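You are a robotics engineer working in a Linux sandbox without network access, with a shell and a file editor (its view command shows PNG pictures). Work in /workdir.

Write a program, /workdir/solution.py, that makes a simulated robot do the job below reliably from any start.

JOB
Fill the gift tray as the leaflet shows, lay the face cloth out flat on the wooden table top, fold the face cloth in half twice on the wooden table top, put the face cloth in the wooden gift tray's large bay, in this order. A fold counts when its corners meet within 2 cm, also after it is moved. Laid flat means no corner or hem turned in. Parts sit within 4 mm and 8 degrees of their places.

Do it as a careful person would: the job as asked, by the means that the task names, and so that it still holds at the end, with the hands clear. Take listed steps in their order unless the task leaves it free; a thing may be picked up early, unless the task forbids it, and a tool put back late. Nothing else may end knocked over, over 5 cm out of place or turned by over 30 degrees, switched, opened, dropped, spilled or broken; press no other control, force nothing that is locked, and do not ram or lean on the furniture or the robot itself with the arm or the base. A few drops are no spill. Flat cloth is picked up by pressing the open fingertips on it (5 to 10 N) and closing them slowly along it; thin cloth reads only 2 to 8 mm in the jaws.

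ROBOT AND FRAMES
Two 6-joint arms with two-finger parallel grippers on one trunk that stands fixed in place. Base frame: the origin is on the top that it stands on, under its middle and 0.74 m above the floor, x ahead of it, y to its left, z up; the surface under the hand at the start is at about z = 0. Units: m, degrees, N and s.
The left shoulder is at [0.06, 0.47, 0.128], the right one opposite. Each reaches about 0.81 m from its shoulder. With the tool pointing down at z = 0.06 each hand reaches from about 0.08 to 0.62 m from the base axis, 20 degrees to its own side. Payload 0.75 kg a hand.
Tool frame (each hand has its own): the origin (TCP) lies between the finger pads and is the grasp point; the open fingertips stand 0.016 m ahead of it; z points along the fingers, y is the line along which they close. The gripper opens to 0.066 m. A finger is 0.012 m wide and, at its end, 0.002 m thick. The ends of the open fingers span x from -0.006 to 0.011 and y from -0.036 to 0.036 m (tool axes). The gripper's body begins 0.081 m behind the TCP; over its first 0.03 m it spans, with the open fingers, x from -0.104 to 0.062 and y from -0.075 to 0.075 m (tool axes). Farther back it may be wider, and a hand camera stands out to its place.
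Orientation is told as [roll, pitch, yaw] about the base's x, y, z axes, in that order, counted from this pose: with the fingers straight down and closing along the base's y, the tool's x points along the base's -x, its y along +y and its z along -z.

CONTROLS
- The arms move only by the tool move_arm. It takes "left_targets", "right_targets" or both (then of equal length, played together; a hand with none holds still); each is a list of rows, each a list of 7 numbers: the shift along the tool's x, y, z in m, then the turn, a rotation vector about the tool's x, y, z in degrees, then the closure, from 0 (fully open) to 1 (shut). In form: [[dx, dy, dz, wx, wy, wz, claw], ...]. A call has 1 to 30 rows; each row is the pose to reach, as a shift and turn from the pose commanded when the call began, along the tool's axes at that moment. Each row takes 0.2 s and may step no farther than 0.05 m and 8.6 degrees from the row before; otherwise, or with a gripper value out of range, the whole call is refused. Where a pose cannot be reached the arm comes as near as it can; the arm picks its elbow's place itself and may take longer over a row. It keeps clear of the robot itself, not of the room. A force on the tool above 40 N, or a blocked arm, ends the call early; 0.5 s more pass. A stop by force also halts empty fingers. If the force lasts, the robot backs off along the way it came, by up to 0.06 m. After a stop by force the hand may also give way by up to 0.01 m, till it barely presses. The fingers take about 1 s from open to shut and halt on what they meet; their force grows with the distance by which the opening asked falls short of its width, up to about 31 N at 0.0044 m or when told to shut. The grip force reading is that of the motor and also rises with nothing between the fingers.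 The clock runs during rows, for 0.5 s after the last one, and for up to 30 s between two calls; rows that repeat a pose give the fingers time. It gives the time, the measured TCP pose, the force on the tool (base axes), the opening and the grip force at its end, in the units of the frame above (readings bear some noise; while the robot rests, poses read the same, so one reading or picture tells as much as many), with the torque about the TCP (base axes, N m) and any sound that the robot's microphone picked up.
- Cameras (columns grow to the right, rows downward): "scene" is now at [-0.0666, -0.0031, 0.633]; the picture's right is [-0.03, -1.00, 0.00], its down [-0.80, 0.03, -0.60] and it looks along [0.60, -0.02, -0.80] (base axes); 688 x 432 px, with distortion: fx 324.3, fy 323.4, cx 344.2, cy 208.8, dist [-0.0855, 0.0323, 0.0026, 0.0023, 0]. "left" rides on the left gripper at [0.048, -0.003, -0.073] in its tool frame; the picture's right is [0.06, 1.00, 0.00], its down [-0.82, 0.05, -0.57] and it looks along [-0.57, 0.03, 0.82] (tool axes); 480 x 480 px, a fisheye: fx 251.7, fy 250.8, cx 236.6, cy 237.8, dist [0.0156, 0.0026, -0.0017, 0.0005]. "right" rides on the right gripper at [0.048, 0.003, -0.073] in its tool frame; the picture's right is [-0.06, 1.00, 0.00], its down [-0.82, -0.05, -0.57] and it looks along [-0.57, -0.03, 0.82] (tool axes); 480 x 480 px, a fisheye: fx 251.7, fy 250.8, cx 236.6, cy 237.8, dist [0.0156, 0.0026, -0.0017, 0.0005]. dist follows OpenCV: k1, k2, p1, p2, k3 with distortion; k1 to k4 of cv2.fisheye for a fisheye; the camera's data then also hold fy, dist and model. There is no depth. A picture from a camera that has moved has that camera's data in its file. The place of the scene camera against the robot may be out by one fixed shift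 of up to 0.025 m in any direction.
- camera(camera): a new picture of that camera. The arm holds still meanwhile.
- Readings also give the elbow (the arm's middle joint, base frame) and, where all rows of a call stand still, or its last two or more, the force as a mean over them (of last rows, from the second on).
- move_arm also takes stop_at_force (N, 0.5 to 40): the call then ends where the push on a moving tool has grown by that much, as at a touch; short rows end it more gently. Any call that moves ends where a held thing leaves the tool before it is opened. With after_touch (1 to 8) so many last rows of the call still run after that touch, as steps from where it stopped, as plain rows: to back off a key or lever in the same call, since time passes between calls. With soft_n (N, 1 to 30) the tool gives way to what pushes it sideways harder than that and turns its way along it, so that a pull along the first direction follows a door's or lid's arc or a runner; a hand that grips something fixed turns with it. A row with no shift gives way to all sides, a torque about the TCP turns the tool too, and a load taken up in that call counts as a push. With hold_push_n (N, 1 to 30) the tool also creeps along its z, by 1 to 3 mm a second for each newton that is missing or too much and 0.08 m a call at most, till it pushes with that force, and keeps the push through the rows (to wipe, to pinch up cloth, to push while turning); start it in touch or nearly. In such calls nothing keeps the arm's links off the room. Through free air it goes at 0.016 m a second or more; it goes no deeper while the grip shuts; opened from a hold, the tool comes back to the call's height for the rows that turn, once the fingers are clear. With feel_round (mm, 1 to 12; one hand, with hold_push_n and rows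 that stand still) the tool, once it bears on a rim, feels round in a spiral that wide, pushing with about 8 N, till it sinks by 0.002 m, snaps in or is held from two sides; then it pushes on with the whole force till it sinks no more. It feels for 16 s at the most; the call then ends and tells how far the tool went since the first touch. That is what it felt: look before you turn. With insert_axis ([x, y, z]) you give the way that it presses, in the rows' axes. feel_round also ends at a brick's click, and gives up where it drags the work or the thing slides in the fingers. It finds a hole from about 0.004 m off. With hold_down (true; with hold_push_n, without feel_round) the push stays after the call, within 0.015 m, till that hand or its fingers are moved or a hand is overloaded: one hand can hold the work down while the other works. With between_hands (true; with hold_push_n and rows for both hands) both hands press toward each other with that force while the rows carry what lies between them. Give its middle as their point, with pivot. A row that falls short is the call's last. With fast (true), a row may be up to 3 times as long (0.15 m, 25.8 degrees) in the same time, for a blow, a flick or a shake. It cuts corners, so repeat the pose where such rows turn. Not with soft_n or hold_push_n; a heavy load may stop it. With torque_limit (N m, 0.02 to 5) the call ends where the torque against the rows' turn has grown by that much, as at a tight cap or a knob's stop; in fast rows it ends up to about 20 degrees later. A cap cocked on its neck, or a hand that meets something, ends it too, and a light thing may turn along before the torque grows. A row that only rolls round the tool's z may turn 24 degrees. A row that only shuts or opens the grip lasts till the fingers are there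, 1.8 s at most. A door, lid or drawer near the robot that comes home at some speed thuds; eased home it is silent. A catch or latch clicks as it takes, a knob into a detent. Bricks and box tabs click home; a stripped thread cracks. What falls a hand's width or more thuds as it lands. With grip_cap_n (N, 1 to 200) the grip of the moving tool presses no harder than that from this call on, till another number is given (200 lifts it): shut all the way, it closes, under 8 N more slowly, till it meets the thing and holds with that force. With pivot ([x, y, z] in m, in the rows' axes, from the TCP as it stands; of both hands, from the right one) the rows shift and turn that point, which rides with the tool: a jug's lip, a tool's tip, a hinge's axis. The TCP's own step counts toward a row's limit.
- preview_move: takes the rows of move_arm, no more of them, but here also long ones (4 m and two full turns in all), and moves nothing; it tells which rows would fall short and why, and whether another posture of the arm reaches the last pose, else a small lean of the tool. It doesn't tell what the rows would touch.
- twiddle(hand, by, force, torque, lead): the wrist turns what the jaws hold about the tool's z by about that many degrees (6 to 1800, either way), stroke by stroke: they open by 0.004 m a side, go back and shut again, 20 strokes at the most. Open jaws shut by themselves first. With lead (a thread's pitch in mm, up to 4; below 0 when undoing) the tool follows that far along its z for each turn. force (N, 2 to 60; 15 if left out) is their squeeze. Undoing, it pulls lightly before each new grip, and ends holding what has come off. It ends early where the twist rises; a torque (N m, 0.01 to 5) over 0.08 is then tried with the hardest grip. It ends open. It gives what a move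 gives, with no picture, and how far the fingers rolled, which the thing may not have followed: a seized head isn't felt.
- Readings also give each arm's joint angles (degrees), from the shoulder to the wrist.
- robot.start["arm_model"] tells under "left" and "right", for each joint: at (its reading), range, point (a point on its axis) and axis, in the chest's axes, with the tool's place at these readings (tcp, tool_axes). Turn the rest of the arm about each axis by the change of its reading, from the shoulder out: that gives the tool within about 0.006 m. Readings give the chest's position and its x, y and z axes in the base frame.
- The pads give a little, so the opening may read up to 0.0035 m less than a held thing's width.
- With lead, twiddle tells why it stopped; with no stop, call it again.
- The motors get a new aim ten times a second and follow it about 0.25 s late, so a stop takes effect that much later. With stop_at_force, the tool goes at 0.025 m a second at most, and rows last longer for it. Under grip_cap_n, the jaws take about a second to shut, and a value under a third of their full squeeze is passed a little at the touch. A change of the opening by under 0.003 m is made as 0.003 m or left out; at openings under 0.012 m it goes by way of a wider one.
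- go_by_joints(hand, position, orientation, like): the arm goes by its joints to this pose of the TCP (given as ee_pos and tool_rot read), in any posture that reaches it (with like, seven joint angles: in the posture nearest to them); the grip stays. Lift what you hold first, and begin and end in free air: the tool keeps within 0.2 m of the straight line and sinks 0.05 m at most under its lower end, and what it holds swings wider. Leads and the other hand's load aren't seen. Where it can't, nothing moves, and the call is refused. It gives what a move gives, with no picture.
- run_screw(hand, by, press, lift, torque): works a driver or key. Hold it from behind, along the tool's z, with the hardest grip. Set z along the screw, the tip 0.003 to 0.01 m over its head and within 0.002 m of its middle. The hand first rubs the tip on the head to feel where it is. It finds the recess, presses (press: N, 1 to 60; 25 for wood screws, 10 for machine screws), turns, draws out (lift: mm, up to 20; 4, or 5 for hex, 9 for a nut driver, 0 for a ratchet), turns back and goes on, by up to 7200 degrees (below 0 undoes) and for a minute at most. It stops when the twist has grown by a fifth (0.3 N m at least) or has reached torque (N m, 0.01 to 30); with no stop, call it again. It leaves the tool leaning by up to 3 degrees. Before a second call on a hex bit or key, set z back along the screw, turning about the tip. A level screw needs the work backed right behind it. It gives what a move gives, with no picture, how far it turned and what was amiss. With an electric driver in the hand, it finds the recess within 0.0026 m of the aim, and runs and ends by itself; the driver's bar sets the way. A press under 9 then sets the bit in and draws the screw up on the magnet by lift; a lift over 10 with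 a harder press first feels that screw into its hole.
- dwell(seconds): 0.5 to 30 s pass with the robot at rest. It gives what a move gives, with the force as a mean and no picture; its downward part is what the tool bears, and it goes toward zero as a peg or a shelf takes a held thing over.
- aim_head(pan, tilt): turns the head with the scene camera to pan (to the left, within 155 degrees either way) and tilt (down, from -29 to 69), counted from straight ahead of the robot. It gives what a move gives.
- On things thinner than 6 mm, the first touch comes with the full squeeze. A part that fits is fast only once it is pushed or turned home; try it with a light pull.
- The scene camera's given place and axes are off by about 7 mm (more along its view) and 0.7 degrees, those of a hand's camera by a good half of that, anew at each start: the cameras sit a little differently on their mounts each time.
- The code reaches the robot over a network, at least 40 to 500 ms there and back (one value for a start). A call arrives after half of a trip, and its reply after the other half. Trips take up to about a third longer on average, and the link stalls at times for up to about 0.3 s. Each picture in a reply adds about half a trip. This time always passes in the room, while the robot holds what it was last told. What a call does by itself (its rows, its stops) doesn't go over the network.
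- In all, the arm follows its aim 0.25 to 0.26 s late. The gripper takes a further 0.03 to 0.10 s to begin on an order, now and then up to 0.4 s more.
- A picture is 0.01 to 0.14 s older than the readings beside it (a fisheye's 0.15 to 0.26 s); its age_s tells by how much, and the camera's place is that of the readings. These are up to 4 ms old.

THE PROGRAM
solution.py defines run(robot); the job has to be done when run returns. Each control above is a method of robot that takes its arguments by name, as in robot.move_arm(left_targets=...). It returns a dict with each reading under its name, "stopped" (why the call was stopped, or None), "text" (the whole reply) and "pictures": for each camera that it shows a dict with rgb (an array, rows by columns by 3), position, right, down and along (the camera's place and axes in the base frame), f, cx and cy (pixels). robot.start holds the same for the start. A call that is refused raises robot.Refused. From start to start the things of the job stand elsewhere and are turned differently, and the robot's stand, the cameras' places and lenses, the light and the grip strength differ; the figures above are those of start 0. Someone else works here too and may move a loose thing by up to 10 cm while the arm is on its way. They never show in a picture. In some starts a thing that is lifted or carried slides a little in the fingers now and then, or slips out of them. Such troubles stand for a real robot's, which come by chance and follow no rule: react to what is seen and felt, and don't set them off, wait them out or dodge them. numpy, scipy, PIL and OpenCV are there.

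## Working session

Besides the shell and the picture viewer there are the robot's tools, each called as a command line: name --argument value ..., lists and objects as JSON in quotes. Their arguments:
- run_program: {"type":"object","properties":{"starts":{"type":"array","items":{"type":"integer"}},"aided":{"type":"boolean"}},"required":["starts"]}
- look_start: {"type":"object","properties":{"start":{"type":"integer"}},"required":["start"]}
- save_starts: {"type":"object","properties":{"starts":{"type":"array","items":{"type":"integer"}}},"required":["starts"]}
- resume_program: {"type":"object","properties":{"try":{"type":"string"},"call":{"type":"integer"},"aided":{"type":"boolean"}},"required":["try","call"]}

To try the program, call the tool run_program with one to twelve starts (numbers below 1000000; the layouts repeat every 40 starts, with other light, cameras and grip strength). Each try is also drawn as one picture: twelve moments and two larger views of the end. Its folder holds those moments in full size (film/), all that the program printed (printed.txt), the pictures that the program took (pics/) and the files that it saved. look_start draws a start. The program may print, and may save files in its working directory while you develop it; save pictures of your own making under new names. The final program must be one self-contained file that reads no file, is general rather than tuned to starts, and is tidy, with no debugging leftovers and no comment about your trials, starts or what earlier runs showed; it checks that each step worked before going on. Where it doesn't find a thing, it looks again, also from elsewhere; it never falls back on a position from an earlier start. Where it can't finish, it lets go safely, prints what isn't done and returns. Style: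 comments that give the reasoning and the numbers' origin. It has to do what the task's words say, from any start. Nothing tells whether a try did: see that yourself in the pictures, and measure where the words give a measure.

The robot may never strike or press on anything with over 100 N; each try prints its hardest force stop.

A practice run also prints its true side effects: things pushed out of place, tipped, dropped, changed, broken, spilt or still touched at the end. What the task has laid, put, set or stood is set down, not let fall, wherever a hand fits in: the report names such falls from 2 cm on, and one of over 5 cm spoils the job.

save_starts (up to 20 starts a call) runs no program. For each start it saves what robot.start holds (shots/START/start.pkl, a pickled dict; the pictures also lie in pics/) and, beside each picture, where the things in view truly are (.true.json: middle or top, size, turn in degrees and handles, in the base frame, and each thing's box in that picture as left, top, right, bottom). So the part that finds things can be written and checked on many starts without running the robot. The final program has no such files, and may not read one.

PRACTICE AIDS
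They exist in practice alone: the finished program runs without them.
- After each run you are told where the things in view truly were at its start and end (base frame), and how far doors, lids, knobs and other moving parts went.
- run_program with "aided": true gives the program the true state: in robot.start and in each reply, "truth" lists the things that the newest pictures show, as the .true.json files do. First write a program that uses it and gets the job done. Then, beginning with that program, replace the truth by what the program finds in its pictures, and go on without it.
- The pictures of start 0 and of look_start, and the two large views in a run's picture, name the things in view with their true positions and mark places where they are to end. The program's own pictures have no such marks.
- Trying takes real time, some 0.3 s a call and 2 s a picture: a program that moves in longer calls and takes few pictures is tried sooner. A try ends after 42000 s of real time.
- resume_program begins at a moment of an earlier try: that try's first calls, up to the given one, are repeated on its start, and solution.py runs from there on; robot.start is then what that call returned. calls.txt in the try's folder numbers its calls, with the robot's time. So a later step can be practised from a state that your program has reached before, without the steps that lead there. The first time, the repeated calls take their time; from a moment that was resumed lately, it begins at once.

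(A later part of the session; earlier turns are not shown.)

```bash
cd /workdir && ls runs/139_start209 && cat runs/139_start209/printed.txt && wc -l src/*.py solution.py
```

```text
calls.txt
film
film.png
pics
printed.txt
solution.py
Trying again, since the right hand cannot reach [ 0.27 -0.01  0.05]
Trying again, since the face cloth's corner is not where it was
Trying again, since the right hand cannot reach [ 0.29 -0.1   0.05]
Not done: spread the face cloth, fold it twice and put it in the large bay.  Reason: the face cloth is not laid out flat.
   173 src/a_geom.py
   352 src/b_fit.py
   102 src/c_things.py
   297 src/d_arm.py
   108 src/dbgtools.py
   152 src/dev0.py
   119 src/e_cal.py
    95 src/exp.py
   474 src/f_parts.py
   165 src/g_outline.py
   369 src/h_cloth.py
    28 src/i_run.py
  2198 src/prog.py
  2036 solution.py
  6668 total
```

View /workdir/runs/139_start209/film.png

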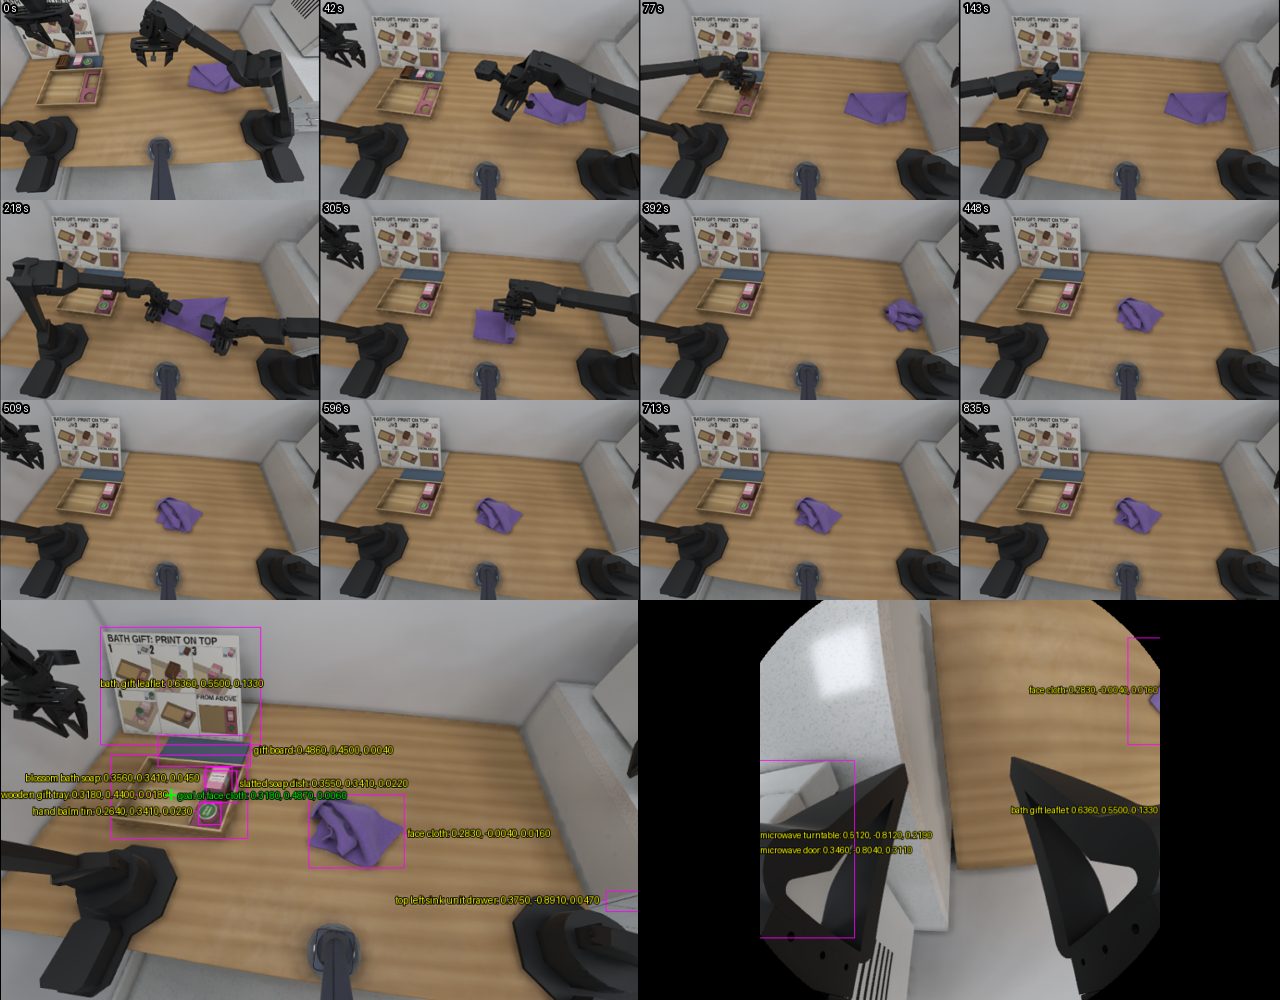

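```bash
cd /workdir && cat src/h_cloth.py
```

```text
from g_outline import *
# ----------------------------------------------------------------------------
# The cloth: spread, folded toward the robot, folded from right to left, laid in the bay.
# ----------------------------------------------------------------------------
LOOSE, FLAT, HALVED, QUARTERED, STOWED, FINISHED = range(6)
WORK_Y = -0.06              # middle line of the spread cloth: both hands reach all that they must from there
STAGE = vec(0.26, 0.04)     # where a corner is dragged to, within reach of both hands
PINCH_PUSH, PINCH_FORCE = 7, 14     # the full squeeze would leave lasting tucks; under 12 N the jaws stall
HEM_FORCE, HEM_OPENING = 10, 0.04
CORNER_OPENING = 0.048       # a narrower span of this stiff cloth doesn't buckle
HOVER = 0.07                # the fingertips' height for a look from the hand
# Round the second fold the outer layer's way is longer by pi times the layers' spacing, some 22 mm.
# Shifting the first fold's upper layer by half of that shares it out between the two ends.
STAGGER = 0.009
HEM_ALONG = 0.016           # a hem is gripped this far from its corners
RELEASE = 0.033             # the stack is let go this far beyond the bay's middle: the outer finger just has room
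ASIDE = 0.022               # it is gripped this far from its middle toward its open side, which would sag most
# Hanging free, the stack's layers fan out and curl, and they tuck under when it lands.  So it is towed, its
# tail always borne by the table or the tray.  How far the fingertips are short of the spot of release, and their
# height, which clears the soap by 0.03 m:
TOW = (0.24, 0.085), (0.15, 0.09), (0.09, 0.072), (0.04, 0.045), (0.008, 0.026), (0, 0.018)
# The way gone, and the share of its quarter turn that the hand has made by then.  The stack thus pivots about its
# open corner and meets the tray's wall squarely; a slanting drag would leave its lowest layer behind.
TURNING = (0, 0.07, 0.13, 0.2), (0, 0.5, 0.87, 1.1)     # it trails the hand by a tenth


def holds_cloth(arm):
    return 0.002 < arm.width < 0.025        # one pinched layer reads 4 to 6 mm, two read 8 to 13


def can_take(arm, corner):
    return all(arm.reaches(tips_at(corner.inside(0.035), z, down(heading(corner.inward)))) for z in (0, 0.10))


class Folder:
    def __init__(self, body, filler):
        self.body, self.filler = body, filler
        self.left, self.right = body.arms
        self.sides = {self.left: 1, self.right: -1}
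        self.stage, self.sweeps = LOOSE, 0
        self.outline = None     # as the head saw it last

    # ---- seeing ----

    def overview(self, layers=1):
        park(self.body, *self.body.arms)
        self.outline = Outline(self.body.look(), 0, layers * LAYER)
        note_cloth('over', self.outline.view, self.outline)  #dbg
        return self.outline

    def close_up(self, arm, around, layers=1):
        """The outline as the hand itself sees it, so that its own errors drop out of its moves."""
        outline = Outline(self.body.look(arm), 0, layers * LAYER, around, 0.12)
        note_cloth(arm.side, outline.view, outline)  #dbg
        # Head and hand agree to some 15 mm; beyond that someone has moved the cloth.
        if not holds_cloth(arm): log('  agree %.1f' % (1000 * outline.distance_from(self.outline)))  #dbg
        if not holds_cloth(arm) and outline.distance_from(self.outline) > 0.022:
            raise Trouble('the face cloth is not where it was')
        return outline

    def corner_from(self, arm, xy):
        corner = self.close_up(arm, xy).corner_near(xy)
        log('corner', arm.side, mm(corner.xy), 'from guess', mm(corner.xy - xy), '%.0f %.1f' % (corner.angle, 1000 * corner.rough))  #dbg
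        return corner

    # ---- gripping ----

    def hover(self, spots, opening):
        """Brings the fingertips over their spots, {arm: (xy, tool axes)}."""
        self.body.move({arm: [(tips_at(xy, z, R), opening) for z in (0.10, HOVER)] for arm, (xy, R) in spots.items()})

    def press(self, spots, height, push):
        """Presses the fingertips on their spots, where the cloth is that high.  Gives where they came down."""
        def lower(*heights, **options):
            self.body.move({arm: [(tips_at(xy, z, R), None) for z in heights] for arm, (xy, R) in spots.items()},
                           **options)

        lower(0.05, height + 0.014)
        self.body.settle(list(spots), 0.002, 4)
        lower(height - 0.002, step=0.006, touching=True)
        self.body.grip(spots, None, 5, hold_push_n=push)
        for arm, (xy, _) in spots.items(): log('landed', arm.side, mm(tips_of(arm.pose) - at(xy, 0)), STATE['reply'][arm.side + '_force'])  #dbg
        return {arm: tips_of(arm.pose)[:2] for arm in spots}

    def pinch(self, arms, force=PINCH_FORCE, thickest=0.011):
        """Shuts the pressed fingers slowly and lifts what they have got off the table."""
        stopped = self.body.grip(arms, 0, 5, hold_push_n=PINCH_PUSH, grip_cap_n=force)
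        # The buckling cloth can pass for a slip, or stall the jaws.
        if stopped or any(arm.width > thickest for arm in arms):
            log('NOTE regrip', stopped, mm([arm.width for arm in arms]))  #dbg
            self.body.grip(arms, 0, 2, hold_push_n=PINCH_PUSH, grip_cap_n=force + 4)
        for arm in arms: log('pinched', arm.side, 'w %.4f' % arm.width, mm(tips_of(arm.pose)), STATE['reply'][arm.side + '_finger_force'])  #dbg
        self.body.lift(arms, 0.012)

    def carry(self, paths, step=0.025, touching=False):
        """Moves the hands that hold the cloth through their poses, {arm: [pose, ...]}."""
        goals = {arm: [(T, None) for T in path] for arm, path in paths.items()}
        if not all(map(holds_cloth, paths)) or self.body.move(goals, step, touching=touching):
            raise Trouble('the face cloth was not held')

    def take_hem(self, ends, across, lean):
        """Both hands pinch the hem between two corners, {arm: xy}; the cloth lies toward `across` of it.

        The outer finger comes down just beside the hem.  The inner one doesn't slip on the cloth, so
        the jaws gather what lies up to its spot.  Gives the corners as the hands saw them.
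        """
        def spots():
            along = unit(ends[self.left] - ends[self.right])
            inward = left_of(along) * np.sign(left_of(along) @ across)
            return {arm: (ends[arm] - side * HEM_ALONG * along + 0.014 * inward,
                          down(heading(-side * along), lean, heading(-side * along)))
                    for arm, side in self.sides.items()}

        self.hover(spots(), HEM_OPENING)
        ends = {arm: self.corner_from(arm, xy).xy for arm, xy in ends.items()}
        self.press(spots(), LAYER, PINCH_PUSH)
        self.pinch(list(ends), force=HEM_FORCE)
        return ends

    # ---- spreading ----

    def set_down(self, ends, opening, shift=(0, 0)):
        """Lays what is pinched on the table, {arm: xy}, and undoes the pinch in touch, which irons
        its crease out.  The hands may shift meanwhile, so that a hem's inner finger stays at rest."""
        poses = {arm: tips_at(xy, 0.003, arm.aim[:3, :3]) for arm, xy in ends.items()}
        self.carry({arm: [T] for arm, T in poses.items()}, 0.008, touching=True)
        self.body.move({arm: [(pose(at(shift, 0)) @ T, opening)] for arm, T in poses.items()}, rows=6, touching=True)
        self.body.lift(ends, 0.04)

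    def drag(self, corner):
        """Draws the cloth by a corner to where both hands reach it.  The pinch goes across the
        diagonal, since that also throws small flaps open."""
        arm, yaw = self.right, heading(corner.inward)
        self.hover({arm: (corner.inside(0.038), down(yaw))}, CORNER_OPENING)
        corner = self.corner_from(arm, corner.xy)
        start = self.press({arm: (corner.inside(0.038), down(yaw))}, LAYER, PINCH_PUSH)[arm]
        self.pinch([arm])
        self.carry({arm: [tips_at(xy, z, down(yaw)) for xy, z in ((start, 0.03), (STAGE, 0.03), (STAGE, 0.016))]})
        self.set_down({arm: STAGE}, CORNER_OPENING)

    def spread(self, first, second):
        """Lifts the cloth by the hem between two corners till it hangs, and lays it down toward the robot."""
        apart = 12      # the hands lean apart, or their bodies would touch on a slack hem
        half = SIDE / 2 - HEM_ALONG - 0.006     # a little slack, lest they pull it out of each other's grip
        self.take_hem({self.left: first.xy, self.right: second.xy}, first.inward + second.inward, apart)

        def both(*way):     # x, z and lean of the fingertips; the lean lets the arms reach high enough
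            return {arm: [tips_at((x, WORK_Y + side * half), z,
                                  down(-90 * side, lean, -45 * side) if lean else down(-90 * side, apart, -90 * side))
                          for x, z, lean in way] for arm, side in self.sides.items()}

        self.carry(both((0.27, 0.06, 0), (0.40, 0.315, 40), (0.49, 0.315, 45)))
        self.carry(both((0.48, 0.275, 45), (0.40, 0.24, 40)))
        self.carry(both((0.255, 0.07, 20), (0.185, 0.016, 0)))
        self.set_down({arm: (0.175, WORK_Y + side * half) for arm, side in self.sides.items()},
                      HEM_OPENING, (-HEM_OPENING / 2, 0))

    def flatten(self):
        """One step toward a flat cloth.  True if it lies flat already."""
        outline = self.overview()
        edges = sorted(outline.free_edges(), key=lambda e: -unit(e[1].xy - e[0].xy) @ (0, -1))
        log('flatten', len(outline.corners), len(edges), '%.4f' % outline.area, mm([np.linalg.norm(a.xy - b.xy) for a, b in edges]))  #dbg
        lengths = [np.linalg.norm(a.xy - b.xy) for a, b in edges]
        if len(edges) == 4 and min(lengths) > 0.93 * max(lengths):     # a tucked corner shortens an edge by more
            return True
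        edges = [(a, b) for a, b in edges if (b.xy - a.xy)[1] < -0.1
                 and can_take(self.left, a) and can_take(self.right, b)]
        corners = [c for c in outline.corners if can_take(self.right, c) and c.inward @ (STAGE - c.xy) < 0.08]
        if edges:
            self.spread(*edges[0])
        elif corners:
            self.drag(min(corners, key=lambda c: c.inward @ (STAGE - c.xy)))
        return False

    def bring(self, corners, goal, ahead, layers):
        """Slides the cloth under the pressed fingertips, till its middle is at the goal and it faces ahead."""
        middle, skew = corners.mean(0), heading(corners[0] + corners[3] - corners[1] - corners[2]) - 90
        arm = self.right if self.right.reaches(tips_at(middle, 0.10, down(0))) else self.left
        self.hover({arm: (middle, down(skew))}, FULL_OPENING)
        self.press({arm: (middle, down(skew))}, layers * LAYER, 4)
        self.body.go(arm, tips_at(goal, tips_of(arm.aim)[2], down(heading(ahead))), step=0.015, touching=True)
        self.body.lift([arm], 0.05)

    # ---- folding ----

    def swing(self, starts, ends, stations):
        """Carries the held edge over an arc; stations are (share of the way, the fingertips' height)."""
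        self.carry({arm: [tips_at(starts[arm] + u * (ends[arm] - starts[arm]), z, arm.aim[:3, :3]) for u, z in stations]
                    for arm in starts})

    def unroll(self, arms, onward, opening, stroke):
        """Opens the jaws on a finished fold.  The inner finger keeps its place, lest it drag the layers;
        then it rises a little and strokes onward, which tips the gathered hem the right way."""
        self.body.move({arm: [(pose(at(onward * (opening - arm.width) / 2, 0)) @ arm.aim, opening)] for arm in arms},
                       rows=6, touching=True)
        way = (0, 0.012), (stroke, 0.014), (stroke, 0.06)
        self.body.move({arm: [(pose(at(onward * d, z)) @ arm.aim, None) for d, z in way] for arm in arms}, 0.012)

    def fold_first(self, corners):
        """Both hands bring the far edge onto the near one."""
        back = unit(corners[0] - corners[3])
        far = self.take_hem({self.left: corners[3], self.right: corners[2]}, back, 0)
        near = {arm: xy + (SIDE - 0.016) * back for arm, xy in far.items()}     # the pinch draws the cloth along

        def ends():     # the gathered hem unrolls to some 30 mm, and the stagger skews it a little
            along = unit(near[self.left] - near[self.right])
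            return {arm: near[arm] + (STAGGER - side * (HEM_ALONG + 0.002)) * along
                    - (0.028 - 0.0015 * side) * left_of(along) for arm, side in self.sides.items()}

        starts = {arm: tips_of(arm.aim)[:2] for arm in far}
        self.swing(starts, ends(), ((0.05, 0.03), (0.25, 0.08), (0.5, 0.095), (0.7, 0.08)))
        for arm in far:
            with contextlib.suppress(Trouble):      # if the corner is hidden now, the estimate has to do
                near[arm] = self.corner_from(arm, near[arm]).xy
        self.swing(starts, ends(), ((1, 0.028), (1, 0.012)))
        self.body.settle(self.body.arms, 0.0015, 3)
        for arm in near: log('fold1 w %.4f' % arm.width, 'end err', mm(tips_of(arm.pose) - at(ends()[arm], 0.012)))  #dbg
        self.unroll(self.body.arms, back, 0.046, 0)

    def fold_second(self, corners):
        """The right hand brings the middle of the right end, both layers, onto the left end."""
        arm, middle = self.right, 0.072
        inset = CORNER_OPENING / 2 + 0.0005     # the outer finger comes down on the very rim, which keeps that down
        along = unit(corners[0] - corners[1])
        ahead = -left_of(along)

        def end_seen(guess, outward):
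            """The point of an end that lies `middle` ahead of the open edge."""
            outline = self.close_up(arm, guess - 0.02 * ahead, 2)
            inner = guess - 0.04 * outward - 0.04 * ahead
            inner += (middle - outline.extent(inner + 0.015 * outward, -ahead, 0.016)) * ahead
            log('  end', mm(inner + outline.extent(inner, outward, 0.015) * outward - guess))  #dbg
            return inner + outline.extent(inner, outward, 0.015) * outward

        R = down(heading(ahead))
        self.hover({arm: (corners[1] + middle * ahead + inset * along, R)}, CORNER_OPENING)
        right_end = end_seen(corners[1] + middle * ahead, -along)
        left_end = right_end + corners[0] - corners[1] - 0.018 * along      # the pinch draws the cloth along
        landed = self.press({arm: (right_end + inset * along, R)}, 2 * LAYER, PINCH_PUSH)[arm]
        # From the end to the inner finger, and 12 mm by which the layers creep on when they are let go.
        held = landed - right_end + (arm.width / 2 + 0.012) * along
        held -= 2 * (held @ along) * along      # mirrored by the fold
        self.pinch([arm])
        if arm.width < 0.0055:
            raise Trouble('the pinch has missed a layer')
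        # Half way over, and a little toward the robot, the hand's camera has the left end in full view.
        self.swing({arm: landed}, {arm: left_end + held - 0.02 * ahead}, ((0.05, 0.03), (0.25, 0.08), (0.55, 0.09)))
        with contextlib.suppress(Trouble):
            left_end = end_seen(left_end, along)
        self.swing({arm: landed}, {arm: left_end + held}, ((0.75, 0.072), (1, 0.038), (1, 0.02)))
        self.body.settle([arm], 0.0015, 3)
        log('fold2 held', mm(held), 'end err', mm(tips_of(arm.pose) - at(left_end + held, 0.02)))  #dbg
        self.unroll([arm], along, FULL_OPENING, 0.025)

    def needs_sweep(self, outline, corners):
        return self.sweeps < 3 and outline.is_rolled(corners)       # what three sweeps don't shift is a shadow

    def sweep(self, corners, floor=0.0):
        """Strokes a rolled-back hem to the left, just above the flat layers.  It stands in a bow, so
        the fingers pass on both sides of its middle."""
        along = unit(corners[0] - corners[1])
        ahead = -left_of(along)
        way = [tips_at(corners[0] + 0.068 * ahead - short * along, floor + z, down(heading(-along)))
               for short, z in ((0.11, 0.09), (0.11, 0.033), (0.005, 0.033), (0.005, 0.09))]
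        self.body.go(self.left, *way[:2], opening=0.04, step=0.03)
        self.body.settle([self.left], 0.002, 3)
        self.body.go(self.left, *way[2:], step=0.012, touching=True)
        self.sweeps += 1

    # ---- into the tray ----

    def bay(self):
        """The middle of the large bay, and the way along the tray that leads to the left."""
        tray = self.filler.tray
        return apply(tray, at(LARGE_BAY, 0))[:2], tray[:2, 0] * np.sign(tray[1, 0])

    def stow(self, corners):
        """The left hand pinches the far edge, where the layers hang together, and tows the stack into the bay."""
        arm = self.left

        def rolled(facing):
            """The outer finger must stay on the table till it is under the lowest crease, while the inner
            one, 19 mm higher, bears on the stack just enough not to slip."""
            return down(facing - 90, 17, facing + 180)

        def towing(xy, z):
            share = np.interp(np.linalg.norm(xy - start), *TURNING)
            return tips_at(xy, z, rolled(heading(ahead) + share * (heading(onward) - heading(ahead))))

        self.filler.seek_tray(self.outline.view)
        ahead = unit(corners[2] + corners[3] - corners[0] - corners[1])
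        middle = corners.mean(0) + ASIDE * left_of(ahead)
        self.hover({arm: (middle + 0.05 * ahead, down(heading(ahead) - 90))}, FULL_OPENING)
        start = middle + (self.close_up(arm, middle + 0.075 * ahead, 4).extent(middle, ahead, 0.04) - 0.025) * ahead
        self.press({arm: (start, rolled(heading(ahead)))}, 0.011, PINCH_PUSH)
        self.pinch([arm], thickest=0.023)
        self.filler.seek_tray(self.body.look())     # someone may have moved it meanwhile
        bay, onward = self.bay()
        end = bay + RELEASE * onward + (ASIDE - 0.007) * left_of(onward)    # the pinch splays its open side
        # It sets off at 60 degrees; a sharper turn would push its open corner backward.
        way = [(start + gone * toward(heading(ahead) + 60), z) for gone, z in ((0.02, 0.035), (0.07, 0.06))]
        way += [(end - short * onward, z) for short, z in TOW]
        self.carry({arm: [towing(*station) for station in way]}, 0.016, touching=True)
        log('  bay', mm(bay), 'tips', mm(tips_of(arm.pose)), 'w %.4f' % arm.width)  #dbg
        self.body.go(arm, towing(end + 0.008 * onward, 0.02), opening=FULL_OPENING, rows=6, touching=True)
        self.body.go(arm, pose(UP * 0.06) @ arm.aim, step=0.012)

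    def in_bay(self, points, margin):
        """Which of the points lie within the large bay, widened by the margin."""
        local = apply(np.linalg.inv(levelled(self.filler.tray)), np.insert(points, 2, 0, -1))[..., :2]
        return (np.abs(local - LARGE_BAY) < vec(*BAY_SIZE) / 2 + margin).all(-1)

    def tidy(self):
        """One step toward a cloth that lies smooth and wholly inside the bay.  True if it does already."""
        arm = self.left     # it looks from a little ahead of the bay's middle, so that its fingers hide nothing
        bay, onward = self.bay()
        self.filler.travel(pose(at(bay + (0.008, 0), 0.22), down(0)), 0.12, opening=FULL_OPENING)
        outline = Outline(self.body.look(arm), FLOOR + 3 * LAYER, FLOOR + 4 * LAYER)
        self.filler.track_tray(outline.view)
        note_cloth('bay', outline.view, outline); rel('stowed'); checkpoint('stowed', self.body, self)  #dbg
        corners = outline.rectangle(SIDE / 2, SIDE / 2, 0.035)
        if corners is None:
            raise Trouble('the face cloth has come unfolded in the tray')
        as_folded = np.roll(corners, -1, 0)     # the tow has turned the stack by a quarter
        if self.needs_sweep(outline, as_folded):
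            log('NOTE sweep in bay')  #dbg
            self.sweep(as_folded, FLOOR)
        elif not self.in_bay(outline.points, 0.004).all():
            log('NOTE bring in bay')  #dbg
            self.bring(corners, bay, -left_of(onward), 5)
        else:
            return True
        return False

    # ---- the whole ----

    def advance(self):
        """Looks at the cloth and takes the next step that it needs.  True once it needs none."""
        # Each step, with the cloth's size and layers before it and where its middle should be.
        steps = {FLAT: (self.fold_first, (SIDE, SIDE), 1, (0.295, WORK_Y)),
                 HALVED: (self.fold_second, (SIDE / 2, SIDE), 2, (0.23, WORK_Y)),
                 QUARTERED: (self.stow, (SIDE / 2, SIDE / 2), 4, (0.235, 0.0))}
        if self.stage not in steps:
            self.stage += self.flatten() if self.stage == LOOSE else self.tidy()
            return self.stage == FINISHED
        step, size, layers, place = steps[self.stage]
        outline = self.overview(layers)
        corners = outline.rectangle(*size, 0.025)
        rel('step%d' % (self.stage - 1)); checkpoint('step%d' % (self.stage - 1), self.body, self, corners)  #dbg
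        if self.stage == QUARTERED and self.in_bay(outline.middle, 0):
            self.stage = STOWED
        elif corners is None:       # a fold that was cut short at its very end has still done its work
            folded = self.stage < QUARTERED and outline.rectangle(*steps[self.stage + 1][1], 0.015) is not None
            self.stage = self.stage + 1 if folded else LOOSE
        elif self.stage == QUARTERED and self.needs_sweep(outline, corners):
            log('NOTE sweep')  #dbg
            self.sweep(corners)
        elif np.linalg.norm(corners.mean(0) - place) > 0.03 or abs(heading(corners[0] - corners[1]) - 90) > 10:
            log('NOTE bring', mm(corners.mean(0) - place))  #dbg
            self.bring(corners, place, toward(0), layers)
        else:
            step(corners)
            self.stage += 1
        return False

    def fold_and_stow(self):
        if not self.body.persist(self.advance, 24):     # without any trouble it takes seven steps
            raise Trouble('the face cloth is not ' + ('laid out flat', 'folded', 'folded twice', 'in the bay',
                                                     'lying neatly in the bay')[self.stage])
```

```bash
cd /workdir && awk '{print}' runs/139_start209/calls.txt | cut -c1-220 | sed -n 195,300p; ls runs/139_start209/pics | grep png | tr '\n' ' '
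```

```text
195 255.6 s move_arm
196 256.5 s move_arm
197 257.8 s move_arm
198 259.4 s move_arm
199 268.7 s move_arm
200 269.6 s go_by_joints
201 270.6 s go_by_joints
202 273.3 s move_arm
203 274.5 s dwell
204 274.7 s camera
205 275.1 s camera
206 276.9 s move_arm
207 277.8 s move_arm
208 278.7 s move_arm
209 279.6 s move_arm
210 281.5 s move_arm
211 283.4 s move_arm
212 287.2 s move_arm
213 288.2 s go_by_joints
214 289.1 s go_by_joints
215 289.2 s camera
216 292.2 s move_arm
217 293.4 s dwell
218 293.5 s camera
219 294.8 s move_arm
220 295.6 s move_arm
221 296.9 s move_arm
222 298.6 s move_arm
223 302.1 s move_arm
224 303.1 s go_by_joints
225 305.1 s move_arm
226 306.3 s dwell
227 306.5 s camera
228 308.5 s move_arm
229 309.4 s move_arm
230 311.2 s move_arm
231 313.5 s move_arm
232 317.9 s move_arm
233 318.8 s go_by_joints
234 318.9 s camera
235 319.3 s camera
236 323.7 s move_arm
237 324.9 s dwell
238 325.1 s camera
239 326.3 s move_arm
240 327.2 s move_arm
241 328.1 s move_arm
242 329.3 s move_arm
243 331.0 s move_arm
244 333.8 s move_arm
245 335.0 s move_arm
246 336.4 s go_by_joints
247 337.6 s dwell
248 339.0 s move_arm
249 340.3 s move_arm
250 341.2 s move_arm
251 343.3 s move_arm
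252 344.4 s go_by_joints
253 348.9 s move_arm
254 349.8 s go_by_joints
255 350.0 s camera
256 354.7 s move_arm
257 355.8 s dwell
258 356.0 s camera
259 357.3 s dwell
260 362.0 s move_arm
261 362.9 s go_by_joints
262 363.1 s camera
263 367.7 s move_arm
264 368.9 s dwell
265 369.0 s camera
266 370.2 s move_arm
267 371.5 s move_arm
268 373.2 s move_arm
269 376.7 s move_arm
270 377.8 s move_arm
271 379.2 s go_by_joints
272 380.4 s dwell
273 382.0 s move_arm
274 382.9 s move_arm
275 385.0 s move_arm
276 386.1 s go_by_joints
277 390.8 s move_arm
278 391.7 s go_by_joints
279 391.9 s camera
280 393.9 s move_arm
281 395.1 s dwell
282 395.2 s camera
283 396.5 s move_arm
284 397.4 s move_arm
285 398.6 s move_arm
286 400.3 s move_arm
287 403.9 s move_arm
288 404.8 s go_by_joints
289 409.7 s move_arm
290 410.8 s move_arm
291 412.9 s move_arm
292 413.9 s go_by_joints
293 417.9 s move_arm
294 418.8 s go_by_joints
295 419.0 s camera
296 423.1 s move_arm
297 424.3 s dwell
298 424.5 s camera
299 425.7 s move_arm
300 426.6 s move_arm
000_left.png 000_right.png 000_scene.png 006_scene.png 009_left.png 013_left.png 017_left.png 020_left.png 024_left.png 031_right.png 034_right.png 038_right.png 043_scene.png 047_scene.png 050_left.png 063_left.png 070_left.png 074_left.png 078_left.png 084_left.png 087_left.png 096_left.png 102_left.png 110_left.png 113_left.png 118_left.png 122_left.png 125_left.png 132_left.png 138_left.png 147_left.png 153_left.png 158_left.png 163_left.png 167_left.png 171_scene.png 174_right.png 191_scene.png 194_left.png 195_right.png 218_scene.png 219_scene.png 222_left.png 223_right.png 236_left.png 237_right.png 248_scene.png 251_right.png 261_right.png 268_scene.png 269_scene.png 272_right.png 290_scene.png 293_right.png 297_scene.png 300_right.png 315_scene.png 318_right.png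 332_scene.png 335_right.png 352_scene.png 355_right.png 372_scene.png 375_right.png 390_scene.png 393_right.png 410_scene.png 413_right.png 429_scene.png 432_right.png 448_scene.png 451_right.png 467_scene.png 470_right.png 486_scene.png 489_right.png 505_scene.png 508_right.png 523_scene.png 526_right.png 542_scene.png 545_right.png 558_scene.png 561_right.png 577_scene.png 580_right.png 
```

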